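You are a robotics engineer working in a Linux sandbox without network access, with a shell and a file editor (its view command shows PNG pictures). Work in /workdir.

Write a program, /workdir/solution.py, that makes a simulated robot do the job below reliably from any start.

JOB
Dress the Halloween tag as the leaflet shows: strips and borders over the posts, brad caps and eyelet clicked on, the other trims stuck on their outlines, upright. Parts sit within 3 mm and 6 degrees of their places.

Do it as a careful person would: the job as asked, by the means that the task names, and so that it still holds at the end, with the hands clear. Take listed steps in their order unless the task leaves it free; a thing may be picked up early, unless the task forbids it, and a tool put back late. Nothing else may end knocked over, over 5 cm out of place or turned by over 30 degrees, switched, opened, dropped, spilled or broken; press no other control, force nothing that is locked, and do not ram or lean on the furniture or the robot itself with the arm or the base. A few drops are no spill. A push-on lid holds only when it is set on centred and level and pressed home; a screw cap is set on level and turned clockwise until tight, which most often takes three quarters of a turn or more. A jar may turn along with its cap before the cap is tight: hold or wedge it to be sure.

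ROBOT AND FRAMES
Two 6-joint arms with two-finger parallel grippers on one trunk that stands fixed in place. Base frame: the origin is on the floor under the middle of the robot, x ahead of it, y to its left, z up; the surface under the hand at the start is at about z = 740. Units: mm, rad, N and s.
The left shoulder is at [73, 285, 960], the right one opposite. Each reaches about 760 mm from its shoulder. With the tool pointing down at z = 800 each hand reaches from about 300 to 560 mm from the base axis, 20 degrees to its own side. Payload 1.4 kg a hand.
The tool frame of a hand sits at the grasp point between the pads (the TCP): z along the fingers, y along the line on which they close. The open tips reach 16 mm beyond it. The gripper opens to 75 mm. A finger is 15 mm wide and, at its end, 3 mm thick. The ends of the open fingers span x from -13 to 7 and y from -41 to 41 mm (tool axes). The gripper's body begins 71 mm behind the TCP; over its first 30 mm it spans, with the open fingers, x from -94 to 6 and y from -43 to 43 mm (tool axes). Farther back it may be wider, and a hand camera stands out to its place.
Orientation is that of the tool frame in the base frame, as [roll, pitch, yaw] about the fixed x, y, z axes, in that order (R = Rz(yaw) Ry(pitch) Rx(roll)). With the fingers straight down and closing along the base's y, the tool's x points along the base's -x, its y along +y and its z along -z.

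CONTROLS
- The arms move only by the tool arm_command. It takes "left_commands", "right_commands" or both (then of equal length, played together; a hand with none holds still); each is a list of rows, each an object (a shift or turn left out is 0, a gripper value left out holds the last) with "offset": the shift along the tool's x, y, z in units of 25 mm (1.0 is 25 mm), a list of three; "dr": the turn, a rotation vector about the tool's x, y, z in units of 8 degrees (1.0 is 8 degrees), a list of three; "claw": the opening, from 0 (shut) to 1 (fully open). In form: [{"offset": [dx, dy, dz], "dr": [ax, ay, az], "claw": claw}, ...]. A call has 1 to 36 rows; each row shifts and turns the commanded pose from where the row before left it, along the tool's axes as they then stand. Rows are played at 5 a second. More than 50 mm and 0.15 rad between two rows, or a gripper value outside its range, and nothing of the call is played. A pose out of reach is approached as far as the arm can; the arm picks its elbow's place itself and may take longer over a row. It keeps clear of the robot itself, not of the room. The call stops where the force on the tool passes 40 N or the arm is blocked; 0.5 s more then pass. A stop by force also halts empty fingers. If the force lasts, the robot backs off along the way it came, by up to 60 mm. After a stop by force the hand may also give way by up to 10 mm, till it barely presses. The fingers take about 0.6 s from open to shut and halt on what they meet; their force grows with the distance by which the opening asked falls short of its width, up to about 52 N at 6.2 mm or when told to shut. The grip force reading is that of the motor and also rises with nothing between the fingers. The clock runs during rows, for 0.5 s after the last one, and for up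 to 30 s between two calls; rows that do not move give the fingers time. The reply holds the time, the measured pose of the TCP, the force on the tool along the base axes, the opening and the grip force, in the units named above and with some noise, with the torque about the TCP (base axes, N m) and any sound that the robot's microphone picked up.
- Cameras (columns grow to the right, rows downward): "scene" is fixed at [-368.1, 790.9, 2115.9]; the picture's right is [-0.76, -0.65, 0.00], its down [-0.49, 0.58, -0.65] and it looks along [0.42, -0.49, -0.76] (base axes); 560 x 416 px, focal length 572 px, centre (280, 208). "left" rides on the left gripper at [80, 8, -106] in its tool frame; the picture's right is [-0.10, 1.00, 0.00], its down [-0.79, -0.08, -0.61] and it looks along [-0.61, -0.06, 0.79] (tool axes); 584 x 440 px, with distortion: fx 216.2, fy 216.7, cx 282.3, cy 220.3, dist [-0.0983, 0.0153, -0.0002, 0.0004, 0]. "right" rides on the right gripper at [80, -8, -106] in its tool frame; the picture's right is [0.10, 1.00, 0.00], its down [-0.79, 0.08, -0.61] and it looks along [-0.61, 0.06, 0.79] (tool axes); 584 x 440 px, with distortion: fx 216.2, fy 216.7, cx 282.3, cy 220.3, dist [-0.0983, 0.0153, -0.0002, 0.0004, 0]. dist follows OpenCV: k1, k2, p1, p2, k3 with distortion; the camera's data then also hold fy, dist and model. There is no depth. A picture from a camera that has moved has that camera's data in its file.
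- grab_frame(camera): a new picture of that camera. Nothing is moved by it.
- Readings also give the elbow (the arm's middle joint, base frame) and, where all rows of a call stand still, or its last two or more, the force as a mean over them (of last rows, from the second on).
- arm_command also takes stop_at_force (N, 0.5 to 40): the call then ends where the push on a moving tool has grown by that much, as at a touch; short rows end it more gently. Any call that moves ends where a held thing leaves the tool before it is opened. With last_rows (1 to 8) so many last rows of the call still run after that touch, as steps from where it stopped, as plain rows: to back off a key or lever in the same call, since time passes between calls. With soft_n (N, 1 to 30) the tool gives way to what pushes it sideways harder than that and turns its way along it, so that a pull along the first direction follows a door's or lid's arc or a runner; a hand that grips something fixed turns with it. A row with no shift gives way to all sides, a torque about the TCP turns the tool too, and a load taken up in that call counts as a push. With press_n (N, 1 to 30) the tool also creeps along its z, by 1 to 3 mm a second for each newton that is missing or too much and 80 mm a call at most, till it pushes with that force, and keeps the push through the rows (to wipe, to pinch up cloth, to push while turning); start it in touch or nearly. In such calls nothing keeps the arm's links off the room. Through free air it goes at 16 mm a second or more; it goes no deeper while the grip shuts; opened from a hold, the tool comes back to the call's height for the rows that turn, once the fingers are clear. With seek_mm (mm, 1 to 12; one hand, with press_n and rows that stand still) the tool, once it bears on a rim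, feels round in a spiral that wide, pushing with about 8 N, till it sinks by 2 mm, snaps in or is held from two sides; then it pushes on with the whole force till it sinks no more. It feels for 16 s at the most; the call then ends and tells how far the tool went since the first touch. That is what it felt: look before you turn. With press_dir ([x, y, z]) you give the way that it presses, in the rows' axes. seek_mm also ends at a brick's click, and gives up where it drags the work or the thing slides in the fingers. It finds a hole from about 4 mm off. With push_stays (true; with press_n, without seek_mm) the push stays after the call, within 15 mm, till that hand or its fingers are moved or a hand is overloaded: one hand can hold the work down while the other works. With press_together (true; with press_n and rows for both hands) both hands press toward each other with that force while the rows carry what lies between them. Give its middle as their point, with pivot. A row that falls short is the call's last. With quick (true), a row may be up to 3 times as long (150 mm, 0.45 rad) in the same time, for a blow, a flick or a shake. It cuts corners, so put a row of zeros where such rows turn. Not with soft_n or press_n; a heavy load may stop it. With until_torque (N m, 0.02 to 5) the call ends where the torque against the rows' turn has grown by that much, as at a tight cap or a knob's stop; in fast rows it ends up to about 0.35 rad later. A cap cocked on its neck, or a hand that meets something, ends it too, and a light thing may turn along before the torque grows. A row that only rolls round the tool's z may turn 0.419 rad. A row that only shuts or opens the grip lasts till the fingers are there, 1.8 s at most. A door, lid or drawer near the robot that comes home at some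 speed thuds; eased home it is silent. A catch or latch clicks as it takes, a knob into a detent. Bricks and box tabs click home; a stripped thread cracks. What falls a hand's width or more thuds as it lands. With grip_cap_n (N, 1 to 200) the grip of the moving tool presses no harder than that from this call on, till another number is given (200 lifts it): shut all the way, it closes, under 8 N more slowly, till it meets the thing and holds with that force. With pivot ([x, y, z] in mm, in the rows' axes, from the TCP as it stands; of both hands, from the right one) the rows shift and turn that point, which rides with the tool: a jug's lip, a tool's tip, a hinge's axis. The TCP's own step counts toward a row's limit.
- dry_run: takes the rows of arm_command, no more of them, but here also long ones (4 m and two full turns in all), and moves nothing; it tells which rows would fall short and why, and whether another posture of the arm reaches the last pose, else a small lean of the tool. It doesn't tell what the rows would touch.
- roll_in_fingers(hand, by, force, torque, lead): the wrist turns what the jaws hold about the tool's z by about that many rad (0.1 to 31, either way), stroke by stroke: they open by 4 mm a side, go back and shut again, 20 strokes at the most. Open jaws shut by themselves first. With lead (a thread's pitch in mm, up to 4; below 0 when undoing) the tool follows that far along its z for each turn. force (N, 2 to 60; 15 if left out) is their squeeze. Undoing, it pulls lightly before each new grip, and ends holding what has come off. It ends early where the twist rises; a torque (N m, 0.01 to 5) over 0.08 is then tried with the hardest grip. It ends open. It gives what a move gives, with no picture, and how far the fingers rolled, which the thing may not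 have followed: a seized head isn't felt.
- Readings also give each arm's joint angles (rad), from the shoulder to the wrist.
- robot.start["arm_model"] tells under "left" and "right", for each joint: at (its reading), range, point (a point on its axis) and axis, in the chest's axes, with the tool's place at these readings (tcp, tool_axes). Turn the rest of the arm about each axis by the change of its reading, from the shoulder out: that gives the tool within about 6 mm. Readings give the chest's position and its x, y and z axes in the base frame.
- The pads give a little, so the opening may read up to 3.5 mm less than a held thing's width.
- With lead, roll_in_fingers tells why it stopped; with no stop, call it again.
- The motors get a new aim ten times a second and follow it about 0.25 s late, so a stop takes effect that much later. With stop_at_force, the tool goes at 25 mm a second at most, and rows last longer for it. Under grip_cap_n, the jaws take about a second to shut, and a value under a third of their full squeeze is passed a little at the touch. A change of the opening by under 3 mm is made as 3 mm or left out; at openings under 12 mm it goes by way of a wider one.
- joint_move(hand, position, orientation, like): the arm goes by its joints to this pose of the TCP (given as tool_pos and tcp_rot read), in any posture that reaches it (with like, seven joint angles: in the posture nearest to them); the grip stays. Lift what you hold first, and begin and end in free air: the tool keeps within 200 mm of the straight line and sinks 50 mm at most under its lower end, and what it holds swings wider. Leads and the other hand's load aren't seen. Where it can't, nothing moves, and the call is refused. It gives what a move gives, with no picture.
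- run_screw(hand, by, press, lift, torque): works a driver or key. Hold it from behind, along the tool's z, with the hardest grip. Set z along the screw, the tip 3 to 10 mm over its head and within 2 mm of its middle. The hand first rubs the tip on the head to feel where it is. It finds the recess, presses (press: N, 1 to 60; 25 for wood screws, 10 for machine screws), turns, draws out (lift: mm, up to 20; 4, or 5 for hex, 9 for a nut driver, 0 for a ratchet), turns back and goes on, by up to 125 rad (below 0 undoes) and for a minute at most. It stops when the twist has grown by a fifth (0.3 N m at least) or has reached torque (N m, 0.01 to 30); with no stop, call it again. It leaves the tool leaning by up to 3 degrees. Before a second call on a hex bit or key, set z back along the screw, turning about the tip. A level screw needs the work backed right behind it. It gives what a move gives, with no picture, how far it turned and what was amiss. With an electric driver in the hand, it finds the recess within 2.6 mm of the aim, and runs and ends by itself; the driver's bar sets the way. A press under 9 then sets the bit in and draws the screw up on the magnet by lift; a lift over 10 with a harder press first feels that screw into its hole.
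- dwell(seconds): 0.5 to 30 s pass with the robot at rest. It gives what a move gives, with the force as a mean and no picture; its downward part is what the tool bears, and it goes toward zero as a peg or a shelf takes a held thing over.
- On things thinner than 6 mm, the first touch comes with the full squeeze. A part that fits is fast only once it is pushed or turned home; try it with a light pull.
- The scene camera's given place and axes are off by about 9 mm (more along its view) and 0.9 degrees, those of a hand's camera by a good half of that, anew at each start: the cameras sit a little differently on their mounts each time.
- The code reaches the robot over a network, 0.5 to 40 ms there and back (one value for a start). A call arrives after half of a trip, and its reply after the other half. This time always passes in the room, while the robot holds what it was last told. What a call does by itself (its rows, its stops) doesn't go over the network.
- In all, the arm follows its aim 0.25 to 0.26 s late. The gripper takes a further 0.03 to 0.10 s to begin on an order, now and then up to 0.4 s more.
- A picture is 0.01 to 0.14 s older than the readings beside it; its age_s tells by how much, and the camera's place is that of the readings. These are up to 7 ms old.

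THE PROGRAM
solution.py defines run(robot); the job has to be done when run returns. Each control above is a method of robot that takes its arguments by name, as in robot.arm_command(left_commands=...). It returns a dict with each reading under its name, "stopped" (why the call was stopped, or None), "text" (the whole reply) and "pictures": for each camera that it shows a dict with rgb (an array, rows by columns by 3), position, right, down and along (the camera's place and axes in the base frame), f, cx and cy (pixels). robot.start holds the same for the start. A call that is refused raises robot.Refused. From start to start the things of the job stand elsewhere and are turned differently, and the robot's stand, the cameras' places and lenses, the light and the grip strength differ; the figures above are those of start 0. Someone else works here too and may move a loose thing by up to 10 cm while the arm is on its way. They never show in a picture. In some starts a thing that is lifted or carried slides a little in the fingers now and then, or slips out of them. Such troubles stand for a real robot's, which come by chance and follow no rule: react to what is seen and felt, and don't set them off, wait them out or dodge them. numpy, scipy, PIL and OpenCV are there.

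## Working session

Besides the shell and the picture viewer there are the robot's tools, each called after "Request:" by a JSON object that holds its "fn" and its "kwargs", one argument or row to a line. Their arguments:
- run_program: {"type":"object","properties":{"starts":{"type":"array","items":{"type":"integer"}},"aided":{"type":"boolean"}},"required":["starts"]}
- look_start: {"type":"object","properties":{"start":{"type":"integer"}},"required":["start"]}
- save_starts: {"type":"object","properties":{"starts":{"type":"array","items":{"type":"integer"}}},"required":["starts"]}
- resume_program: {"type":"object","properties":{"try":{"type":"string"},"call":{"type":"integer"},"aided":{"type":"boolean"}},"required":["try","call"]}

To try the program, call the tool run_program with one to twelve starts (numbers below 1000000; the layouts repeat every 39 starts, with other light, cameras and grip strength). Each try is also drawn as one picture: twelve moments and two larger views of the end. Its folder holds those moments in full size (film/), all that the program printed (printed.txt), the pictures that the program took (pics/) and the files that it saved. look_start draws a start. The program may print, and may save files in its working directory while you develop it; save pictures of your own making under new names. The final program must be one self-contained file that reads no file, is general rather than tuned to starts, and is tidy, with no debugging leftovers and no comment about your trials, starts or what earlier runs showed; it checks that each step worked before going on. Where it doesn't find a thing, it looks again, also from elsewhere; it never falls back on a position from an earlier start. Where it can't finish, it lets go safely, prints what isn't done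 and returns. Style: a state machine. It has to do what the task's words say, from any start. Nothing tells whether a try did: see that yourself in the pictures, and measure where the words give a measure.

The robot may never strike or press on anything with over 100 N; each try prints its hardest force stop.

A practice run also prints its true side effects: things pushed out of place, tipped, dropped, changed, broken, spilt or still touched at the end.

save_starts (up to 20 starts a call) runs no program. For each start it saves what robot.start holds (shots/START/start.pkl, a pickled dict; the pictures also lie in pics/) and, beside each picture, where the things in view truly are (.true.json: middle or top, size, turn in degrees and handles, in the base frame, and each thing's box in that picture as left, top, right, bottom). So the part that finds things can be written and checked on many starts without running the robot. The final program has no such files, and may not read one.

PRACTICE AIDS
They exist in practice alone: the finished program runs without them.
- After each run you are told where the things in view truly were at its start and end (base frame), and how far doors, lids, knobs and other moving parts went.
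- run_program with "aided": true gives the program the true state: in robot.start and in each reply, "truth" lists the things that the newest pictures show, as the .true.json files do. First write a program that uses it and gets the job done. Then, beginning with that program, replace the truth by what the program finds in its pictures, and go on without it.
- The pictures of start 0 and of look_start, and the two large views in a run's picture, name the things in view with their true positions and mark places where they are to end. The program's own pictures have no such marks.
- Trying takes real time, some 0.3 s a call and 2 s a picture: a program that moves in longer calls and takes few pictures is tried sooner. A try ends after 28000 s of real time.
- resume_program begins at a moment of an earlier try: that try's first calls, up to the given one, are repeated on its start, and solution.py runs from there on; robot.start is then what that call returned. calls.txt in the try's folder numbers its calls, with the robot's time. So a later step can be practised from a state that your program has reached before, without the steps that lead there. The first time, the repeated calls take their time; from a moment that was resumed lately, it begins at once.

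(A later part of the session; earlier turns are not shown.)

Request:
{"fn": "run_program", "kwargs": {
  "starts": [548,553,563,561,565,569,555,550,562,571,560,581]
}}

```text
start 548: the program ran to its end; ended at 643 s after 479 calls; force stops 0; side effects: none; picture: runs/049_start548/film.png
truly, at the start (base frame, mm): glitter strip middle [490.0, 190.0, 757.0], turned -90.0 degrees; glitter strip middle [490.0, -20.0, 757.0], turned -90.0 degrees; pumpkin border middle [590.0, 315.0, 757.0], turned -90.0 degrees; bone border middle [525.0, 315.0, 757.0], turned -90.0 degrees; cat picture middle [450.0, 315.0, 759.0], turned -90.0 degrees; poison label middle [585.0, -105.0, 760.0], turned -90.0 degrees; venom label middle [585.0, -185.0, 760.0], turned -90.0 degrees; paper rosette middle [452.0, -98.0, 755.0], turned 87.0 degrees; paper rosette middle [516.0, -198.0, 763.0], turned -167.0 degrees; paper rosette middle [464.0, -166.0, 755.0], turned 69.0 degrees; chipboard bat middle [366.0, 315.0, 760.0], turned -90.0 degrees; brad cap middle [282.0, 155.0, 746.0], turned -19.0 degrees; brad cap middle [389.0, -58.0, 754.0], turned -45.0 degrees; brad cap middle [291.0, 67.0, 746.0], turned 45.0 degrees; brad cap middle [645.0, -286.0, 746.0], turned -41.0 degrees; tufted eyelet middle [460.0, -282.0, 749.0], turned -87.0 degrees
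truly, at the end (base frame, mm): glitter strip middle [478.0, 135.0, 754.0], turned -90.0 degrees; glitter strip middle [478.0, 35.0, 754.0], turned -90.0 degrees; pumpkin border middle [390.0, 85.0, 757.0], turned -90.0 degrees; bone border middle [566.0, 85.0, 757.0], turned -90.0 degrees; cat picture middle [450.0, 315.0, 759.0], turned -90.0 degrees; poison label middle [584.0, -105.0, 760.0], turned -90.0 degrees; venom label middle [584.0, -185.0, 760.0], turned -90.0 degrees; paper rosette middle [452.0, -98.0, 755.0], turned 87.0 degrees; paper rosette middle [515.0, -198.0, 763.0], turned -167.0 degrees; paper rosette middle [463.0, -166.0, 755.0], turned 69.0 degrees; brad cap middle [390.0, 135.0, 765.0], turned -17.0 degrees; brad cap middle [566.0, 135.0, 765.0], turned -15.0 degrees; brad cap middle [566.0, 35.0, 765.0], turned -136.0 degrees; brad cap middle [390.0, 35.0, 765.0], turned 4.0 degrees; tufted eyelet middle [594.0, 85.0, 764.0], turned -117.0 degrees
The eyelet has not clicked; taking it anew where it stands. x2
The tag is dressed.
calls 479 sim 643 real 1130 cpu 23 tries [1, 1, 1, 1, 1, 3, 1, 1, 4]

start 553: the program ran to its end; ended at 591 s after 432 calls; force stops 0; side effects: none; picture: runs/049_start553/film.png
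truly, at the start (base frame, mm): glitter strip middle [490.0, 90.0, 757.0], turned -90.0 degrees; glitter strip middle [490.0, -120.0, 757.0], turned -90.0 degrees; pumpkin border middle [590.0, 215.0, 757.0], turned -90.0 degrees; bone border middle [525.0, 215.0, 757.0], turned -90.0 degrees; cat picture middle [450.0, 215.0, 759.0], turned -90.0 degrees; poison label middle [585.0, -205.0, 760.0], turned -90.0 degrees; venom label middle [585.0, -285.0, 760.0], turned -90.0 degrees; paper rosette middle [519.0, -159.0, 755.0], turned -84.0 degrees; paper rosette middle [452.0, -284.0, 755.0], turned -41.0 degrees; paper rosette middle [526.0, -261.0, 757.0], turned -12.0 degrees; chipboard bat middle [366.0, 215.0, 760.0], turned -90.0 degrees; brad cap middle [622.0, -293.0, 754.0], turned 163.0 degrees; brad cap middle [445.0, -178.0, 754.0], turned 37.0 degrees; brad cap middle [560.0, -368.0, 746.0], turned -157.0 degrees; brad cap middle [628.0, -367.0, 746.0], turned 141.0 degrees; tufted eyelet middle [335.0, -70.0, 757.0], turned 52.0 degrees
truly, at the end (base frame, mm): glitter strip middle [475.0, 34.0, 754.0], turned -90.0 degrees; glitter strip middle [475.0, -66.0, 754.0], turned -90.0 degrees; pumpkin border middle [388.0, -15.0, 757.0], turned -90.0 degrees; bone border middle [563.0, -17.0, 757.0], turned -90.0 degrees; cat picture middle [448.0, 214.0, 759.0], turned -90.0 degrees; poison label middle [582.0, -206.0, 760.0], turned -90.0 degrees; venom label middle [582.0, -287.0, 760.0], turned -90.0 degrees; paper rosette middle [516.0, -160.0, 755.0], turned -84.0 degrees; paper rosette middle [449.0, -285.0, 755.0], turned -41.0 degrees; paper rosette middle [523.0, -262.0, 757.0], turned -13.0 degrees; chipboard bat middle [364.0, 214.0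, 760.0], turned -90.0 degrees; brad cap middle [563.0, -66.0, 765.0], turned -167.0 degrees; brad cap middle [563.0, 34.0, 765.0], turned 51.0 degrees; brad cap middle [387.0, 34.0, 765.0], turned -104.0 degrees; brad cap middle [387.0, -66.0, 765.0], turned 171.0 degrees; tufted eyelet middle [591.0, -17.0, 764.0], turned -162.0 degrees
The eyelet has not clicked; taking it anew where it stands.
The tag is dressed.
calls 432 sim 591 real 1056 cpu 26 tries [1, 1, 1, 1, 1, 1, 3, 1, 3]

start 563: the program ran to its end; ended at 569 s after 406 calls; force stops 0; side effects: none; picture: runs/049_start563/film.png
truly, at the start (base frame, mm): glitter strip middle [390.0, 190.0, 757.0], turned -90.0 degrees; glitter strip middle [390.0, -20.0, 757.0], turned -90.0 degrees; pumpkin border middle [490.0, 315.0, 757.0], turned -90.0 degrees; bone border middle [425.0, 315.0, 757.0], turned -90.0 degrees; cat picture middle [350.0, 315.0, 759.0], turned -90.0 degrees; poison label middle [485.0, -105.0, 760.0], turned -90.0 degrees; venom label middle [485.0, -185.0, 760.0], turned -90.0 degrees; paper rosette middle [389.0, -108.0, 755.0], turned -4.0 degrees; paper rosette middle [357.0, -185.0, 755.0], turned 125.0 degrees; paper rosette middle [410.0, -205.0, 763.0], turned -90.0 degrees; chipboard bat middle [266.0, 315.0, 760.0], turned -90.0 degrees; brad cap middle [444.0, -316.0, 746.0], turned 10.0 degrees; brad cap middle [259.0, -182.0, 754.0], turned 21.0 degrees; brad cap middle [178.0, -86.0, 746.0], turned -125.0 degrees; brad cap middle [282.0, -306.0, 746.0], turned 122.0 degrees; tufted eyelet middle [298.0, -104.0, 757.0], turned -166.0 degrees
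truly, at the end (base frame, mm): glitter strip middle [379.0, 135.0, 754.0], turned -90.0 degrees; glitter strip middle [378.0, 35.0, 754.0], turned -90.0 degrees; pumpkin border middle [291.0, 86.0, 757.0], turned -90.0 degrees; bone border middle [466.0, 84.0, 757.0], turned -90.0 degrees; cat picture middle [350.0, 315.0, 759.0], turned -90.0 degrees; poison label middle [485.0, -105.0, 760.0], turned -90.0 degrees; venom label middle [485.0, -185.0, 760.0], turned -90.0 degrees; paper rosette middle [389.0, -108.0, 755.0], turned -4.0 degrees; paper rosette middle [357.0, -185.0, 755.0], turned 126.0 degrees; paper rosette middle [410.0, -205.0, 763.0], turned -90.0 degrees; chipboard bat middle [266.0, 315.0, 760.0], turned -90.0 degrees; brad cap middle [290.0, 35.0, 765.0], turned 71.0 degrees; brad cap middle [466.0, 35.0, 765.0], turned 67.0 degrees; brad cap middle [466.0, 135.0, 765.0], turned -36.0 degrees; brad cap middle [290.0, 135.0, 765.0], turned -58.0 degrees; tufted eyelet middle [494.0, 85.0, 764.0], turned 122.0 degrees
The eyelet has not clicked; taking it anew where it stands.
The tag is dressed.
calls 406 sim 569 real 964 cpu 21 tries [1, 1, 1, 1, 3, 1, 1, 1, 3]

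start 561: the program ran to its end; ended at 485 s after 366 calls; force stops 0; side effects: none; picture: runs/049_start561/film.png
truly, at the start (base frame, mm): glitter strip middle [390.0, 140.0, 757.0], turned -90.0 degrees; glitter strip middle [390.0, -70.0, 757.0], turned -90.0 degrees; pumpkin border middle [490.0, 265.0, 757.0], turned -90.0 degrees; bone border middle [425.0, 265.0, 757.0], turned -90.0 degrees; cat picture middle [350.0, 265.0, 759.0], turned -90.0 degrees; poison label middle [485.0, -155.0, 760.0], turned -90.0 degrees; venom label middle [485.0, -235.0, 760.0], turned -90.0 degrees; paper rosette middle [374.0, -178.0, 755.0], turned -80.0 degrees; paper rosette middle [415.0, -235.0, 757.0], turned 88.0 degrees; paper rosette middle [363.0, -236.0, 755.0], turned 70.0 degrees; chipboard bat middle [266.0, 265.0, 760.0], turned -90.0 degrees; brad cap middle [296.0, -190.0, 754.0], turned 127.0 degrees; brad cap middle [413.0, -290.0, 754.0], turned 164.0 degrees; brad cap middle [228.0, 62.0, 754.0], turned 43.0 degrees; brad cap middle [240.0, -103.0, 754.0], turned -49.0 degrees; tufted eyelet middle [198.0, -106.0, 749.0], turned -168.0 degrees
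truly, at the end (base frame, mm): glitter strip middle [378.0, 85.0, 754.0], turned -89.0 degrees; glitter strip middle [378.0, -15.0, 754.0], turned -90.0 degrees; pumpkin border middle [291.0, 34.0, 757.0], turned -90.0 degrees; bone border middle [466.0, 36.0, 757.0], turned -89.0 degrees; cat picture middle [350.0, 265.0, 759.0], turned -90.0 degrees; poison label middle [485.0, -155.0, 760.0], turned -90.0 degrees; venom label middle [485.0, -235.0, 760.0], turned -90.0 degrees; paper rosette middle [374.0, -178.0, 755.0], turned -80.0 degrees; paper rosette middle [415.0, -235.0, 757.0], turned 88.0 degrees; paper rosette middle [363.0, -236.0, 755.0], turned 70.0 degrees; chipboard bat middle [266.0, 265.0, 760.0], turned -90.0 degrees; brad cap middle [290.0, 84.0, 765.0], turned 140.0 degrees; brad cap middle [291.0, -16.0, 765.0], turned -151.0 degrees; brad cap middle [466.0, 86.0, 765.0], turned 74.0 degrees; brad cap middle [467.0, -14.0, 765.0], turned -19.0 degrees; tufted eyelet middle [494.0, 36.0, 764.0], turned -132.0 degrees
The brad cap is not where it was.
The eyelet has not clicked; taking it anew where it stands.
The tag is dressed.
calls 366 sim 485 real 833 cpu 19 tries [1, 1, 1, 1, 1, 1, 2, 1, 3]

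start 565: the program ran to its end; ended at 470 s after 355 calls; force stops 0; side effects: none; picture: runs/049_start565/film.png
truly, at the start (base frame, mm): glitter strip middle [390.0, 90.0, 757.0], turned -90.0 degrees; glitter strip middle [390.0, -120.0, 757.0], turned -90.0 degrees; pumpkin border middle [490.0, 215.0, 757.0], turned -90.0 degrees; bone border middle [425.0, 215.0, 757.0], turned -90.0 degrees; cat picture middle [350.0, 215.0, 759.0], turned -90.0 degrees; poison label middle [485.0, -205.0, 760.0], turned -90.0 degrees; venom label middle [485.0, -285.0, 760.0], turned -90.0 degrees; paper rosette middle [383.0, -163.0, 755.0], turned 2.0 degrees; paper rosette middle [392.0, -251.0, 758.0], turned -130.0 degrees; paper rosette middle [410.0, -305.0, 763.0], turned -90.0 degrees; chipboard bat middle [266.0, 215.0, 760.0], turned -90.0 degrees; brad cap middle [217.0, 51.0, 754.0], turned -148.0 degrees; brad cap middle [217.0, -190.0, 754.0], turned -90.0 degrees; brad cap middle [318.0, -328.0, 754.0], turned 179.0 degrees; brad cap middle [254.0, -116.0, 754.0], turned -41.0 degrees; tufted eyelet middle [528.0, -296.0, 757.0], turned 162.0 degrees
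truly, at the end (base frame, mm): glitter strip middle [378.0, 35.0, 754.0], turned -89.0 degrees; glitter strip middle [379.0, -65.0, 754.0], turned -90.0 degrees; pumpkin border middle [291.0, -16.0, 757.0], turned -90.0 degrees; bone border middle [466.0, -14.0, 757.0], turned -89.0 degrees; cat picture middle [350.0, 215.0, 759.0], turned -90.0 degrees; poison label middle [485.0, -205.0, 760.0], turned -90.0 degrees; venom label middle [485.0, -285.0, 760.0], turned -90.0 degrees; paper rosette middle [383.0, -163.0, 755.0], turned 2.0 degrees; paper rosette middle [392.0, -251.0, 758.0], turned -130.0 degrees; paper rosette middle [410.0, -305.0, 763.0], turned -90.0 degrees; chipboard bat middle [266.0, 215.0, 760.0], turned -90.0 degrees; brad cap middle [466.0, 36.0, 765.0], turned -72.0 degrees; brad cap middle [290.0, 34.0, 765.0], turned -75.0 degrees; brad cap middle [291.0, -66.0, 765.0], turned -136.0 degrees; brad cap middle [467.0, -64.0, 765.0], turned 5.0 degrees; tufted eyelet middle [494.0, -14.0, 764.0], turned -157.0 degrees
The eyelet has not clicked; taking it anew where it stands.
The tag is dressed.
calls 355 sim 470 real 799 cpu 19 tries [1, 1, 1, 1, 1, 1, 1, 1, 3]

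start 569: the program ran to its end; ended at 563 s after 419 calls; force stops 0; side effects: none; picture: runs/049_start569/film.png
truly, at the start (base frame, mm): glitter strip middle [440.0, 140.0, 757.0], turned -90.0 degrees; glitter strip middle [440.0, -70.0, 757.0], turned -90.0 degrees; pumpkin border middle [540.0, 265.0, 757.0], turned -90.0 degrees; bone border middle [475.0, 265.0, 757.0], turned -90.0 degrees; cat picture middle [400.0, 265.0, 759.0], turned -90.0 degrees; poison label middle [535.0, -155.0, 760.0], turned -90.0 degrees; venom label middle [535.0, -235.0, 760.0], turned -90.0 degrees; paper rosette middle [400.0, -105.0, 755.0], turned -68.0 degrees; paper rosette middle [439.0, -196.0, 755.0], turned -108.0 degrees; paper rosette middle [428.0, -245.0, 755.0], turned 4.0 degrees; chipboard bat middle [316.0, 265.0, 760.0], turned -90.0 degrees; brad cap middle [230.0, -11.0, 746.0], turned -54.0 degrees; brad cap middle [232.0, 133.0, 746.0], turned -22.0 degrees; brad cap middle [679.0, -214.0, 746.0], turned -83.0 degrees; brad cap middle [537.0, -294.0, 754.0], turned 24.0 degrees; tufted eyelet middle [435.0, -331.0, 749.0], turned 134.0 degrees
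truly, at the end (base frame, mm): glitter strip middle [429.0, 85.0, 754.0], turned -90.0 degrees; glitter strip middle [429.0, -15.0, 754.0], turned -90.0 degrees; pumpkin border middle [341.0, 35.0, 757.0], turned -90.0 degrees; bone border middle [517.0, 35.0, 757.0], turned -90.0 degrees; cat picture middle [400.0, 265.0, 759.0], turned -90.0 degrees; poison label middle [535.0, -155.0, 760.0], turned -90.0 degrees; venom label middle [535.0, -235.0, 760.0], turned -90.0 degrees; paper rosette middle [400.0, -105.0, 755.0], turned -68.0 degrees; paper rosette middle [439.0, -196.0, 755.0], turned -109.0 degrees; paper rosette middle [428.0, -245.0, 755.0], turned 4.0 degrees; chipboard bat middle [316.0, 265.0, 760.0], turned -90.0 degrees; brad cap middle [340.0, 85.0, 765.0], turned -10.0 degrees; brad cap middle [516.0, 85.0, 765.0], turned 127.0 degrees; brad cap middle [516.0, -15.0, 765.0], turned -45.0 degrees; brad cap middle [340.0, -15.0, 765.0], turned 84.0 degrees; tufted eyelet middle [544.0, 35.0, 764.0], turned -162.0 degrees
The brad cap is not where it was.
The eyelet has not clicked; taking it anew where it stands.
The tag is dressed.
calls 419 sim 563 real 932 cpu 20 tries [1, 1, 1, 1, 1, 3, 1, 1, 3]

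start 555: the program ran to its end; ended at 807 s after 566 calls; force stops 0; side effects: none; picture: runs/049_start555/film.png
truly, at the start (base frame, mm): glitter strip middle [540.0, 90.0, 757.0], turned -90.0 degrees; glitter strip middle [540.0, -120.0, 757.0], turned -90.0 degrees; pumpkin border middle [640.0, 215.0, 757.0], turned -90.0 degrees; bone border middle [575.0, 215.0, 757.0], turned -90.0 degrees; cat picture middle [500.0, 215.0, 759.0], turned -90.0 degrees; poison label middle [635.0, -205.0, 760.0], turned -90.0 degrees; venom label middle [635.0, -285.0, 760.0], turned -90.0 degrees; paper rosette middle [513.0, -145.0, 755.0], turned 108.0 degrees; paper rosette middle [503.0, -274.0, 755.0], turned -174.0 degrees; paper rosette middle [560.0, -305.0, 763.0], turned -90.0 degrees; chipboard bat middle [416.0, 215.0, 760.0], turned -90.0 degrees; brad cap middle [428.0, -155.0, 754.0], turned -143.0 degrees; brad cap middle [330.0, 96.0, 746.0], turned 16.0 degrees; brad cap middle [337.0, -209.0, 746.0], turned 75.0 degrees; brad cap middle [366.0, -391.0, 746.0], turned 88.0 degrees; tufted eyelet middle [376.0, -18.0, 757.0], turned -90.0 degrees
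truly, at the end (base frame, mm): glitter strip middle [528.0, 36.0, 754.0], turned -90.0 degrees; glitter strip middle [528.0, -65.0, 754.0], turned -90.0 degrees; pumpkin border middle [640.0, 215.0, 757.0], turned -90.0 degrees; cat picture middle [573.0, -16.0, 756.0], turned -91.0 degrees; poison label middle [635.0, -205.0, 760.0], turned -90.0 degrees; venom label middle [635.0, -285.0, 760.0], turned -90.0 degrees; paper rosette middle [513.0, -145.0, 755.0], turned 108.0 degrees; paper rosette middle [503.0, -274.0, 755.0], turned -174.0 degrees; paper rosette middle [560.0, -305.0, 763.0], turned -90.0 degrees; chipboard bat middle [416.0, 215.0, 760.0], turned -90.0 degrees; brad cap middle [616.0, 36.0, 765.0], turned -129.0 degrees; brad cap middle [440.0, 36.0, 765.0], turned -59.0 degrees; brad cap middle [616.0, -64.0, 765.0], turned 76.0 degrees; brad cap middle [440.0, -64.0, 765.0], turned 134.0 degrees; tufted eyelet middle [644.0, -14.0, 765.0], turned 173.0 degrees
Setback in grip: stopped in row 4 (left hand): the held thing left the tool; the commanded pose is now the measured one
Setback in grip: stopped in row 3 (left hand): the held thing left the tool; the commanded pose is now the measured one
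No bone border is in reach; looking again.
DEV skip bone border
No pumpkin border is in reach; looking again. x2
DEV skip pumpkin border
The eyelet has not clicked; taking it anew where it stands.
The eyelet is not where it was.
No eyelet is in sight; looking again.
DEV skip eyelet
calls 566 sim 807 real 1326 cpu 106 tries [1, 1, 1, 1, 1, 1, 2]

start 550: the program ran to its end; ended at 779 s after 590 calls; force stops 0; side effects: none; picture: runs/049_start550/film.png
truly, at the start (base frame, mm): glitter strip middle [540.0, 90.0, 757.0], turned -90.0 degrees; glitter strip middle [540.0, -120.0, 757.0], turned -90.0 degrees; pumpkin border middle [640.0, 215.0, 757.0], turned -90.0 degrees; bone border middle [575.0, 215.0, 757.0], turned -90.0 degrees; cat picture middle [500.0, 215.0, 759.0], turned -90.0 degrees; poison label middle [635.0, -205.0, 760.0], turned -90.0 degrees; venom label middle [635.0, -285.0, 760.0], turned -90.0 degrees; paper rosette middle [522.0, -201.0, 755.0], turned 178.0 degrees; paper rosette middle [560.0, -245.0, 763.0], turned -90.0 degrees; paper rosette middle [560.0, -305.0, 763.0], turned -90.0 degrees; chipboard bat middle [416.0, 215.0, 760.0], turned -90.0 degrees; brad cap middle [449.0, -195.0, 754.0], turned 131.0 degrees; brad cap middle [450.0, -247.0, 754.0], turned -12.0 degrees; brad cap middle [366.0, -322.0, 754.0], turned 57.0 degrees; brad cap middle [435.0, -370.0, 746.0], turned -82.0 degrees; tufted eyelet middle [409.0, -411.0, 749.0], turned 147.0 degrees
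truly, at the end (base frame, mm): glitter strip middle [528.0, 35.0, 754.0], turned -90.0 degrees; glitter strip middle [528.0, -65.0, 754.0], turned -90.0 degrees; pumpkin border middle [440.0, -15.0, 757.0], turned -90.0 degrees; bone border middle [616.0, -15.0, 757.0], turned -90.0 degrees; cat picture middle [572.0, -13.0, 755.0], turned -89.0 degrees; poison label middle [635.0, -205.0, 760.0], turned -90.0 degrees; venom label middle [635.0, -285.0, 760.0], turned -90.0 degrees; paper rosette middle [498.0, -268.0, 755.0], turned 178.0 degrees; paper rosette middle [560.0, -245.0, 763.0], turned -90.0 degrees; paper rosette middle [560.0, -305.0, 763.0], turned -90.0 degrees; brad cap middle [616.0, 35.0, 765.0], turned 145.0 degrees; brad cap middle [616.0, -65.0, 765.0], turned -12.0 degrees; brad cap middle [440.0, 35.0, 765.0], turned 105.0 degrees; brad cap middle [440.0, -65.0, 765.0], turned 104.0 degrees; tufted eyelet middle [409.0, -411.0, 749.0], turned 147.0 degrees; jumbo tag middle [540.0, -15.0, 756.0], turned -90.0 degrees
TIMEOUT
Setback in seat: the bone border does not go over its posts
The brad cap is not where it was. x2
calls 590 sim 778 real 1502 cpu 62 tries [1, 1, 2, 2, 3, 1, 1, 3, 1, 0]

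start 562: the program ran to its end; ended at 792 s after 613 calls; force stops 0; side effects: tg brad0 is still touched; picture: runs/049_start562/film.png
truly, at the start (base frame, mm): glitter strip middle [540.0, 40.0, 757.0], turned -90.0 degrees; glitter strip middle [540.0, -170.0, 757.0], turned -90.0 degrees; pumpkin border middle [640.0, 165.0, 757.0], turned -90.0 degrees; bone border middle [575.0, 165.0, 757.0], turned -90.0 degrees; cat picture middle [500.0, 165.0, 759.0], turned -90.0 degrees; poison label middle [635.0, -255.0, 760.0], turned -90.0 degrees; venom label middle [635.0, -335.0, 760.0], turned -90.0 degrees; paper rosette middle [560.0, -235.0, 763.0], turned -90.0 degrees; paper rosette middle [560.0, -295.0, 763.0], turned -90.0 degrees; paper rosette middle [541.0, -346.0, 757.0], turned -19.0 degrees; chipboard bat middle [416.0, 165.0, 760.0], turned -90.0 degrees; brad cap middle [340.0, 8.0, 746.0], turned 33.0 degrees; brad cap middle [336.0, -139.0, 746.0], turned -76.0 degrees; brad cap middle [498.0, -259.0, 754.0], turned 100.0 degrees; brad cap middle [664.0, -202.0, 754.0], turned -128.0 degrees; tufted eyelet middle [434.0, -203.0, 757.0], turned 106.0 degrees
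truly, at the end (base frame, mm): glitter strip middle [527.0, -15.0, 754.0], turned -90.0 degrees; glitter strip middle [527.0, -116.0, 754.0], turned -90.0 degrees; pumpkin border middle [440.0, -65.0, 757.0], turned -90.0 degrees; bone border middle [596.0, -68.0, 757.0], turned -83.0 degrees; cat picture middle [500.0, 165.0, 759.0], turned -90.0 degrees; poison label middle [635.0, -255.0, 760.0], turned -90.0 degrees; venom label middle [635.0, -335.0, 760.0], turned -90.0 degrees; paper rosette middle [560.0, -235.0, 763.0], turned -90.0 degrees; paper rosette middle [560.0, -295.0, 763.0], turned -90.0 degrees; paper rosette middle [540.0, -346.0, 757.0], turned -19.0 degrees; chipboard bat middle [416.0, 165.0, 760.0], turned -90.0 degrees; brad cap middle [439.0, -16.0, 768.0], turned -19.0 degrees; brad cap middle [336.0, -139.0, 746.0], turned -76.0 degrees; brad cap middle [616.0, -115.0, 765.0], turned 102.0 degrees; brad cap middle [643.0, 1.0, 756.0], turned -57.0 degrees; tufted eyelet middle [436.0, -203.0, 757.0], turned 23.0 degrees
TIMEOUT
Setback in seat: the bone border does not go over its posts
No bone border is in reach; looking again. x2
DEV skip bone border
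The brad cap is not where it was. x2
Setback in seat: the brad cap does not go over its posts
calls 613 sim 792 real 1506 cpu 79 tries [1, 1, 2, 3, 2, 3, 0, 0, 0]

start 571: the program ran to its end; ended at 853 s after 553 calls; force stops 0; side effects: none; picture: runs/049_start571/film.png
truly, at the start (base frame, mm): glitter strip middle [540.0, 90.0, 757.0], turned -90.0 degrees; glitter strip middle [540.0, -120.0, 757.0], turned -90.0 degrees; pumpkin border middle [640.0, 215.0, 757.0], turned -90.0 degrees; bone border middle [575.0, 215.0, 757.0], turned -90.0 degrees; cat picture middle [500.0, 215.0, 759.0], turned -90.0 degrees; poison label middle [635.0, -205.0, 760.0], turned -90.0 degrees; venom label middle [635.0, -285.0, 760.0], turned -90.0 degrees; paper rosette middle [514.0, -211.0, 755.0], turned -34.0 degrees; paper rosette middle [560.0, -245.0, 763.0], turned -90.0 degrees; paper rosette middle [520.0, -305.0, 755.0], turned 18.0 degrees; chipboard bat middle [416.0, 215.0, 760.0], turned -90.0 degrees; brad cap middle [402.0, -142.0, 754.0], turned 22.0 degrees; brad cap middle [336.0, -71.0, 746.0], turned -145.0 degrees; brad cap middle [666.0, -122.0, 754.0], turned 14.0 degrees; brad cap middle [673.0, -304.0, 754.0], turned -129.0 degrees; tufted eyelet middle [437.0, -277.0, 757.0], turned 58.0 degrees
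truly, at the end (base frame, mm): glitter strip middle [528.0, 35.0, 754.0], turned -90.0 degrees; glitter strip middle [529.0, -65.0, 754.0], turned -90.0 degrees; pumpkin border middle [441.0, -15.0, 757.0], turned -90.0 degrees; bone border middle [610.0, -9.0, 763.0], turned -91.0 degrees; cat picture middle [500.0, 215.0, 759.0], turned -90.0 degrees; poison label middle [635.0, -205.0, 760.0], turned -90.0 degrees; venom label middle [635.0, -285.0, 760.0], turned -90.0 degrees; paper rosette middle [560.0, -245.0, 763.0], turned -90.0 degrees; paper rosette middle [520.0, -305.0, 755.0], turned 18.0 degrees; chipboard bat middle [416.0, 215.0, 760.0], turned -90.0 degrees; brad cap middle [441.0, -65.0, 765.0], turned 21.0 degrees; brad cap middle [441.0, 35.0, 765.0], turned 8.0 degrees; brad cap middle [666.0, -122.0, 754.0], turned 14.0 degrees; brad cap middle [673.0, -304.0, 754.0], turned -129.0 degrees; tufted eyelet middle [644.0, -15.0, 765.0], turned -171.0 degrees; jumbo tag middle [541.0, -15.0, 756.0], turned -90.0 degrees
TIMEOUT
Setback in seat: the bone border does not go over its posts
No bone border is in reach; looking again. x2
DEV skip bone border
No brad cap is in reach; looking again. x4
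DEV skip brad cap x2
No cat picture is in reach; looking again. x2
DEV skip cat picture
The eyelet has not clicked; taking it anew where it stands.
calls 553 sim 853 real 1504 cpu 201 tries [1, 1, 3, 1, 1, 3]

start 560: the program ran to its end; ended at 575 s after 424 calls; force stops 0; side effects: none; picture: runs/049_start560/film.png
truly, at the start (base frame, mm): glitter strip middle [490.0, 140.0, 757.0], turned -90.0 degrees; glitter strip middle [490.0, -70.0, 757.0], turned -90.0 degrees; pumpkin border middle [590.0, 265.0, 757.0], turned -90.0 degrees; bone border middle [525.0, 265.0, 757.0], turned -90.0 degrees; cat picture middle [450.0, 265.0, 759.0], turned -90.0 degrees; poison label middle [585.0, -155.0, 760.0], turned -90.0 degrees; venom label middle [585.0, -235.0, 760.0], turned -90.0 degrees; paper rosette middle [492.0, -111.0, 755.0], turned 113.0 degrees; paper rosette middle [486.0, -265.0, 755.0], turned -138.0 degrees; paper rosette middle [464.0, -202.0, 755.0], turned 34.0 degrees; chipboard bat middle [366.0, 265.0, 760.0], turned -90.0 degrees; brad cap middle [280.0, -9.0, 746.0], turned 160.0 degrees; brad cap middle [584.0, -316.0, 746.0], turned 160.0 degrees; brad cap middle [548.0, -198.0, 754.0], turned 120.0 degrees; brad cap middle [370.0, -336.0, 746.0], turned -50.0 degrees; tufted eyelet middle [350.0, 142.0, 757.0], turned 120.0 degrees
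truly, at the end (base frame, mm): glitter strip middle [477.0, 85.0, 754.0], turned -90.0 degrees; glitter strip middle [477.0, -15.0, 754.0], turned -90.0 degrees; pumpkin border middle [390.0, 35.0, 757.0], turned -90.0 degrees; bone border middle [565.0, 36.0, 757.0], turned -90.0 degrees; cat picture middle [450.0, 265.0, 759.0], turned -90.0 degrees; poison label middle [585.0, -155.0, 760.0], turned -90.0 degrees; venom label middle [585.0, -235.0, 760.0], turned -90.0 degrees; paper rosette middle [492.0, -111.0, 755.0], turned 113.0 degrees; paper rosette middle [486.0, -265.0, 755.0], turned -138.0 degrees; paper rosette middle [464.0, -202.0, 755.0], turned 34.0 degrees; chipboard bat middle [366.0, 265.0, 760.0], turned -90.0 degrees; brad cap middle [566.0, -15.0, 765.0], turned 112.0 degrees; brad cap middle [390.0, -15.0, 765.0], turned -117.0 degrees; brad cap middle [565.0, 85.0, 765.0], turned 150.0 degrees; brad cap middle [389.0, 85.0, 765.0], turned 115.0 degrees; tufted eyelet middle [593.0, 35.0, 764.0], turned 120.0 degrees
The tag is dressed.
calls 424 sim 575 real 1020 cpu 22 tries [1, 1, 1, 1, 1, 1, 1, 3, 2]

start 581: the program ran to its end; ended at 577 s after 417 calls; force stops 0; side effects: none; picture: runs/049_start581/film.png
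truly, at the start (base frame, mm): glitter strip middle [490.0, 140.0, 757.0], turned -90.0 degrees; glitter strip middle [490.0, -70.0, 757.0], turned -90.0 degrees; pumpkin border middle [590.0, 265.0, 757.0], turned -90.0 degrees; bone border middle [525.0, 265.0, 757.0], turned -90.0 degrees; cat picture middle [450.0, 265.0, 759.0], turned -90.0 degrees; poison label middle [585.0, -155.0, 760.0], turned -90.0 degrees; venom label middle [585.0, -235.0, 760.0], turned -90.0 degrees; paper rosette middle [493.0, -114.0, 755.0], turned 147.0 degrees; paper rosette middle [463.0, -215.0, 755.0], turned 17.0 degrees; paper rosette middle [513.0, -228.0, 755.0], turned 139.0 degrees; chipboard bat middle [366.0, 265.0, 760.0], turned -90.0 degrees; brad cap middle [291.0, -143.0, 746.0], turned -21.0 degrees; brad cap middle [521.0, -291.0, 754.0], turned 40.0 degrees; brad cap middle [416.0, -106.0, 754.0], turned -169.0 degrees; brad cap middle [341.0, 79.0, 754.0], turned -19.0 degrees; tufted eyelet middle [279.0, -70.0, 749.0], turned 110.0 degrees
truly, at the end (base frame, mm): glitter strip middle [478.0, 85.0, 754.0], turned -90.0 degrees; glitter strip middle [478.0, -14.0, 754.0], turned -90.0 degrees; pumpkin border middle [390.0, 36.0, 757.0], turned -90.0 degrees; bone border middle [565.0, 35.0, 757.0], turned -90.0 degrees; cat picture middle [450.0, 265.0, 759.0], turned -90.0 degrees; poison label middle [585.0, -155.0, 760.0], turned -90.0 degrees; venom label middle [585.0, -235.0, 760.0], turned -90.0 degrees; paper rosette middle [493.0, -114.0, 755.0], turned 147.0 degrees; paper rosette middle [463.0, -215.0, 755.0], turned 17.0 degrees; paper rosette middle [513.0, -228.0, 755.0], turned 139.0 degrees; chipboard bat middle [366.0, 265.0, 760.0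], turned -90.0 degrees; brad cap middle [389.0, 85.0, 765.0], turned -120.0 degrees; brad cap middle [390.0, -15.0, 765.0], turned 115.0 degrees; brad cap middle [566.0, -15.0, 765.0], turned -169.0 degrees; brad cap middle [565.0, 85.0, 765.0], turned -4.0 degrees; tufted eyelet middle [594.0, 36.0, 764.0], turned 136.0 degrees
The brad cap is not where it was.
The tag is dressed.
calls 417 sim 577 real 964 cpu 26 tries [1, 1, 1, 1, 1, 1, 4, 1, 2]
```

```bash
cd /workdir && cat src/g_plan.py
```

```text
# ---------------------------------------------------------------- planning a move

class Fix(enum.Enum):
    POSTS = "over its posts"
    CLICK = "clicked on"
    GLUE = "stuck on"
    NONE = "set aside"


@dataclass(eq=False)
class Place:
    """Where a part is to go, and how it is fixed there."""
    kind: Kind
    pose: np.ndarray
    fix: Fix
    item: Item = None
    tries: int = 0


def leaflet():
    """The places in the order of the leaflet."""
    return [Place(STRIP, flat(-12, -50, 0), Fix.POSTS), Place(STRIP, flat(-12, 50, 0), Fix.POSTS),
            Place(BONES, flat(76, 0, 3), Fix.POSTS), Place(PUMPKINS, flat(-100, 0, 3), Fix.POSTS),
            *(Place(CAP, flat(*post, 6), Fix.CLICK) for post in POSTS),
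            Place(CAT, flat(33, 0, 0), Fix.GLUE), Place(BAT, flat(48.7, -10, 5), Fix.GLUE),
            Place(POISON, flat(-20, 20.5, 0), Fix.GLUE), Place(VENOM, flat(-20, -20.5, 0), Fix.GLUE),
            *(Place(kind, flat(-59, y, 0), Fix.GLUE) for kind, y in zip(ROSETTES, (28, 0, -28))),
            Place(EYELET, flat(*EYELET_HOLE, 0), Fix.CLICK)]


@dataclass(eq=False)
class Hold:
    pose: np.ndarray        # of the part, in the tool's frame
    width: float
    cost: float = 0.0


@dataclass
class Stance:
    cost: float
    tool: np.ndarray
    gap: float              # how far the fingers may open there


@dataclass
class Plan:
    cost: float
    arm: Arm
    hold: Hold
    pick: Stance
    place: Place
    sighted: bool = False   # it was made after a close look at the part


TILTS = (-33, -26, -17, -8, 0, 8, 16, 22, 28, 34, 39, 44, 48)       # degrees; beyond them the hand meets the ground
ROLLS = [(4, 0), *itertools.product((7, 10, 13, 16, 19), (-1.5, 0))]    # degrees, and mm that the fingertips stay higher
PAD = pairs(7, TIP, -7, TIP, -32, -13, 7, -13)                      # a finger's inner face, in the tool's x and z
PAD_EDGES = ConvexHull(PAD).equations
PAD_SPOTS = np.stack(np.meshgrid(np.arange(-10, 9, 0.5), np.arange(4, 18, 0.2)), -1).reshape(-1, 2)
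PICK_GAPS = ((14, 3, 0.0), (14, 1, 0.3), (10, 1, 0.7), (6, 1, 1.8), (3, 0, 4.0))    # opening beyond the width, margin, cost
PUT_GAPS = ((11, 2, 0.0), (7, 2, 0.05), (7, 1, 0.2), (4, 1, 0.7), (3, 0, 1.5))
ENGAGED = 8.0           # a part whose holes are this low on the posts may be let go
HOVER = 22.0
LYING = {kind: 92 if kind is EYELET else 90 for kind in (CAP, EYELET, *ROSETTES)}     # degrees of lean


def cheapest(options):
    return min(filter(None, options), key=lambda option: option.cost, default=None)


def tilt_cost(degrees):
    return ((degrees - 6) / 30) ** 2


def strain(q):
    """How awkward the arm stands."""
    near = np.maximum(0.25 - np.minimum(q - JOINT_LOW, JOINT_HIGH - q), 0).sum()
    straight = (max(0.0, 1.05 - q[2]) / 0.28) ** 2 + (max(0.0, ELBOW_STEADY - q[2]) / 0.11) ** 2
    return straight + 4 * near + 0.2 * abs(q[5]) + 0.3 * abs(q[4] - math.pi / 2)


def upward(tilt):
    """The vertical in the x and z of a tool that is tilted by so many degrees."""
    return -np.array([math.sin(tilt * DEG), math.cos(tilt * DEG)])


@functools.lru_cache(None)
def pad_spot(wall, tilt, *floors):
    """Where on the pads the middle of a part's wall lies best, and what the rest of the wall costs.

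    The tool has this tilt against the part.  Each floor is a tilt against the ground and how far
    below the middle of the wall the fingers may then reach.
    """
    spots = PAD_SPOTS
    for against, depth in floors:
        spots = spots[(spots @ upward(against)) - (PAD @ upward(against)).min() <= depth]
    if not len(spots):
        return None, math.inf
    samples = spots[:, None] + np.linspace(-0.5, 0.5, 7)[:, None] * (wall[1] - wall[0]) * upward(tilt)
    inside = -1.5 * np.log(np.exp((samples @ PAD_EDGES[:, :2].T + PAD_EDGES[:, 2]) / 1.5).sum(-1))
    cover = (1 - np.exp(-np.maximum(inside + 1, 0) / 2.5)).mean(1)
    x, z = spots[cover.argmax()]
    return np.array([x, 0, z]), 0.5 / max(cover.max() - 0.12, 1e-3)


def slants(place):
    """By how many degrees a part may lean when it is brought to this place."""
    if place.fix is Fix.NONE:
        return (0, 5, -5, 9, -9) + (15, -15, 22, -22) * (lean_of(place.pose) < 0.1) if place.kind.round else (0,)
    return (0, 3, -3, 6, -6) if place.fix is Fix.POSTS else (0, 7, 10, 12, 14, 16, 18) if place.kind is EYELET else (0,)


def standing(kind, lean):
    """How high the middle of its wall lies when a round part leans by so many degrees."""
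    return float(((EZ * np.mean(kind.wall) - kind.corners) @ tipped(lean)[2]).max())


@functools.lru_cache(None)
def flat_holds(kind):
    """Holds of a flat part.  A rolled hand reaches farther, but its upper finger must go deep or it slips over the edge."""
    middle, holds = np.mean(kind.wall), []
    rolls = [(0, 0), (0, 1.7)] + [(side * roll, lift) for side in (1, -1) for roll, lift in ROLLS] * (kind.tips < 0)
    for (x, y, heading, width), flip, tilt, (roll, lift) in itertools.product(kind.grips, (-90, 90), TILTS, rolls):
        spot, cost = pad_spot(kind.wall, tilt, (tilt, middle - kind.tips - lift))
        if cost < 5:
            turn = tool_turn((heading + flip) * DEG, tilt * DEG, roll * DEG)
            tool = frame((x, y, middle - width / 2 * abs(turn[2, 1])) - turn @ spot, turn)
            cost += 2 * tilt_cost(tilt) + abs(roll) * (0.35 + 0.1 * lift) + math.hypot(x, y) / 25
            holds.append(Hold(inv(tool), width, cost))
    return sorted(holds, key=lambda hold: hold.cost)


def end_holds(kind):
    """Holds of a lying part by its two ends, for where no finger fits beside it."""
    low, high = kind.corners[:, 2].min(), kind.corners[:, 2].max()
    turns = [spin(0, side * math.pi / 2) @ spin(2, tilt * DEG) for side in (1, -1) for tilt in (0, 5, 10)]
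    return [Hold(frame(EZ * depth - turn @ EZ * (low + high) / 2, turn), high - low, depth - 3)
            for depth in (9.5, 11, 12.5) for turn in turns]


@functools.lru_cache(None)
def round_holds(kind, lean, goal_lean, final, leans):
    """Holds that take a round part from one lean to another; all angles in degrees."""
    middle, holds = np.mean(kind.wall), {}
    for tilt, sign, goal_sign, slant, lift in itertools.product(TILTS, (1, -1), (1, -1), leans, (0, 2.0, 3.0, 4.0)):
        against = (tilt + sign * lean + 180) % 360 - 180
        put_tilt = (against - goal_sign * goal_lean - slant + 180) % 360 - 180
        if TILTS[0] - 1 <= put_tilt <= TILTS[-1] + 1:
            depth = middle - kind.tips if final else standing(kind, goal_sign * goal_lean + slant) - 1.5
            spot, cost = pad_spot(kind.wall, against, (tilt, standing(kind, lean) - 1.5 - lift), (put_tilt, depth))
            if cost < 5:
                turn = tool_turn(0, against * DEG)
                hold = Hold(inv(frame(EZ * middle - turn @ spot, turn)), 2 * kind.radius,
                            cost + tilt_cost(tilt) + tilt_cost(put_tilt))
                holds.setdefault((against, *spot), hold)
    return sorted([*holds.values(), *end_holds(kind) * (lean == goal_lean == LYING[EYELET])], key=lambda hold: hold.cost)


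def resting(kind, x, y, lean=0, heading=0.0):
    """The place of a part that is set aside on the board."""
    turn = tipped(lean, heading)
    return Place(kind, frame((x, y, BOARD_Z + standing(kind, lean)) - turn @ EZ * np.mean(kind.wall), turn), Fix.NONE)


class Planner:
    """Chooses the hand, the hold and the poses that bring one part toward its place."""

    def __init__(self, arms, bench, item, bold):
        self.arms, self.item, self.kind, self.failed = arms, item, item.kind, bench.failed[item.kind]
        self.margin, self.spare = (0.01, 0.0) if bold else (0.06, 0.8)      # rad to the joints' limits, mm under the hand
        self.poses = {arm: arm.pose for arm in arms}
        self.relief = Relief(bench.bodies(but=item))
        self.spins = np.array([flat(0, 0, 0, turn * DEG) for turn in range(0, 360, 15 if self.kind.round else 360)])
        self.here = Place(self.kind, item.pose, Fix.NONE)
        if self.kind.round:
            lean = round(lean_of(item.pose) / DEG) * is_propped(item.pose) or 90 * round(lean_of(item.pose) / DEG / 90)
            turn = tipped(LYING[self.kind] if lean == 90 else lean, math.atan2(item.pose[1, 2], item.pose[0, 2]) * (0 < lean < 180))
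            self.here.pose = frame(item.middle - turn @ self.kind.middle, turn)
        self.pick, self.put, self.direct = map(functools.lru_cache(None), (self.pick, self.put, self.direct))

    def stance(self, arm, tools, costs, width, gaps, room, rise=0.0):
        """The best of these tool poses that is in reach and clear, if need be by rising.

        It is better for being like the pose that the hand has, and worse for being like one that has failed.
        """
        def like(other):
            apart = np.linalg.norm(tools[:, :3, 3] - other[:3, 3], axis=1)
            return np.exp(((tools[:, :3, :3] * other[:3, :3]).sum((1, 2)) - 3) / 0.12 - (apart / 90) ** 2)

        options, best = [], None
        costs = costs + 0.6 * (1 - like(self.poses[arm])) + 2.5 * sum(map(like, self.failed))
        for k in np.flatnonzero((tools[:, 2, 2] < -0.6) & (abs(tools[:, 2, 1]) < 0.45)):
            q = arm.joints_for(tools[k], self.margin)
            if q is not None:
                options.append((costs[k] + strain(q) + self.kind.round * abs(tools[k, 2, 1]) * 8, tools[k]))
        for cost, tool in sorted(options, key=first):
            if best and cost > best.cost:
                break
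            lack = max(0.0, room - self.relief.room(tool, width, 0))
            if lack <= rise and any(True for _ in reachable(arm, shifted(tool, EZ * HOVER), 5, 11, self.margin / 2)):
                for extra, margin, price in gaps:
                    needed = max(lack, room - self.relief.room(tool, min(width + extra, FULL_GAP), margin))
                    if needed <= rise:
                        best = cheapest([best, Stance(cost + price + 0.2 * needed, shifted(tool, EZ * needed), width + extra)])
                    if needed <= lack:
                        break
        return best

    def pick(self, arm, hold, place, askew=False):
        """Where the tool must stand to take the part."""
        turns = [about(self.kind.middle, EX * roll * DEG) for roll in ((0, 7, -7, 12, -12) if askew else (0,))]
        tools = np.concatenate([place.pose @ self.spins @ turn @ inv(hold.pose) for turn in turns])
        return self.stance(arm, tools, 0.0, hold.width, PICK_GAPS, self.spare * (self.kind.tips > 0))

    def put(self, arm, hold, place, lenient=False):
        """Where the tool must stand for the part to be at its place; once it is held, less room will do."""
        kind, back, room = self.kind, inv(hold.pose), -0.3 if lenient else 0.6
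        closing = unit(back[:3, 1] * (1, 1, 0))
        axis = closing if kind.round else np.cross(closing, EZ)
        upright = place.pose @ self.spins @ flat(0, 0, 0, math.atan2(closing[0], closing[1]) * kind.round)
        poses = np.concatenate([upright @ about(kind.anchors.mean(0), axis * slant * DEG) for slant in slants(place)])
        if place.fix is Fix.NONE:
            poses[:, 2, 3] = 0.3 + carry(place.pose, kind.corners)[:, 2].min() - (poses[:, 2, :3] @ kind.corners.T).min(1)
        rise = 3.0 if place.fix is Fix.NONE else 2.0 * lenient
        if place.fix is Fix.POSTS:
            poses[:, 2, 3] += 1.5
            rise, room = ENGAGED - 1.5 - place.pose[2, 3], room - 0.3
        return self.stance(arm, poses @ back, np.abs(slants(place)).repeat(len(upright)) / 5, hold.width, PUT_GAPS, room, rise)

    def direct(self, start, place):
        """The best single move from one place to another, or None."""
        kind, best = self.kind, None
        leans = (round(lean_of(end.pose) / DEG) for end in (start, place))
        askew = kind.round and start is self.here and place.fix is Fix.NONE and lean_of(start.pose) < 45 * DEG
        holds = round_holds(kind, *leans, place.fix is not Fix.NONE, slants(place)) if kind.round else flat_holds(kind)
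        for hold, arm in itertools.product(holds, self.arms):
            if best and hold.cost > best.cost - 1.0:
                break
            pick = self.pick(arm, hold, start, askew)
            put = pick and self.put(arm, hold, place)
            if put:
                best = cheapest([best, Plan(hold.cost + pick.cost + put.cost + 0.3 * arm.parked, arm, hold, pick, place)])
        return best

    def spots(self):
        """Free spots on the board, the handiest first."""
        grid = np.stack(np.meshgrid(np.arange(-150, 130, 10), np.arange(-290, 300, 10)), -1).reshape(-1, 2)
        around = np.concatenate([ring(radius, 2 * radius) for radius in range(2, 51 if self.kind is CAT else 31, 4)])
        free, spots = grid[(self.relief.height(grid[:, None] + around) == BOARD_Z).all(1)], []
        for spot in sorted(free, key=lambda spot: norm(spot) + 0.5 * norm(spot - self.item.middle[:2])):
            if all(norm(spot - other) > 55 for other in spots):
                spots.append(spot)
        return spots[:8]

    def rests(self):
        """Places where the part may be set aside, in groups, each with where it would have to go next."""
        kind = self.kind
        if not kind.round:
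            stands = [Place(kind, flat(x, y, STAND_Z), Fix.NONE) for owner, x, y in STANDS if kind in (owner, PUMPKINS if owner is BONES else None)]
            for group in (stands, *([resting(kind, *spot, 0, yaw * DEG) for yaw in (0, 45, -45, 90, -90)] for spot in self.spots)):
                yield [(rest, None) for rest in group if norm(rest.pose[:3, 3] - self.item.pose[:3, 3]) > 8
                       and self.relief.over(carry(rest.pose, kind.filling * 1.1), 3) > -0.5]
            return
        if kind is not EYELET and lean_of(self.item.pose) < 125 * DEG:
            yield from ([(resting(kind, *spot), None)] for spot in self.spots)
        for spot in self.spots:
            upright = None if kind is EYELET else resting(kind, *spot)
            yield [(resting(kind, *spot, LYING[kind], heading * DEG), upright) for heading in range(0, 360, 30)]

    def by_rest(self, reach, place):
        """The best move to a rest from which the part can go on; reach gives the move to a rest."""
        def onward(*stops):
            stops = list(filter(None, stops))
            plans = (self.direct(a, b) for a, b in zip(stops, stops[1:]))
            return sum(plan.cost if plan else math.inf for plan in plans)

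        found = []
        for group in self.rests():
            ahead = [(onward(rest, then, place), rest) for rest, then in group if then is None or reach(rest)]
            plans = [(cost, reach(rest)) for cost, rest in ahead if cost < math.inf]
            found += filter(None, [cheapest(replace(plan, cost=plan.cost + cost) for cost, plan in plans if plan)])
            if len(found) == 4:
                break
        return cheapest(found)

    def plan(self, place):
        """The next move; where the direct one is awkward, a way over a rest is weighed against it."""
        plan = self.direct(self.here, place)
        if plan and (plan.cost < 10.5 or self.kind.round):
            return plan
        plan = cheapest([plan, self.by_rest(lambda rest: self.direct(self.here, rest), place)])
        if plan is None and lean_of(self.here.pose) > 125 * DEG and norm(self.item.middle[:2] - self.spots[0]) > 50:
            return self.direct(self.here, resting(self.kind, *self.spots[0], 180))      # first to where there is room to turn it over
        return plan

    def again(self, old):
        """A move to the same end as the old one, after a closer look, if that is still free."""
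        free = old.place.fix is not Fix.NONE or self.relief.over(carry(old.place.pose, self.kind.filling), 5) > -1
        return self.direct(self.here, old.place) if free else None

    def aside(self, arm, hold, place):
        """Where a part that is in the hand can be set aside."""
        def reach(rest):
            put = self.put(arm, hold, rest)
            return put and Plan(put.cost, arm, hold, None, rest)

        return self.by_rest(reach, place)


def viewpoint(arms, relief, point, turn):
    """A hand and a pose from which its camera looks at a point, if it can from a side turned by so much."""
    options = []
    for arm, yaw, tilt, distance in itertools.product(arms, range(-90, 91, 30), (-10, 5, 20, 35), (200, 240)):
        away = point - carry(arm.base(), (60, -300 * arm.sign, 0))
        rotation, mount = tool_turn(math.atan2(away[1], away[0]) + yaw * DEG, tilt * DEG), arm.mount()
        tool = frame(point - rotation @ (mount[:3, 2] * distance + mount[:3, 3]), rotation)
        tool = raised(tool, np.r_[BODY_SKIN, FINGERTIP], relief.highest + 18)
        q = arm.joints_for(tool, 0.1)
        if q is not None and relief.room(tool, FULL_GAP, 5) > 8:
            cost = strain(q) + abs(yaw - turn) / 40 + tilt / 20 + distance / 50 + 0.5 * arm.parked
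            cost += 5 * (not arm.sees_past_plate(tool, point))
            options.append((cost, arm, tool))
    return min(options, key=first, default=(0, None, None))[1:]
```

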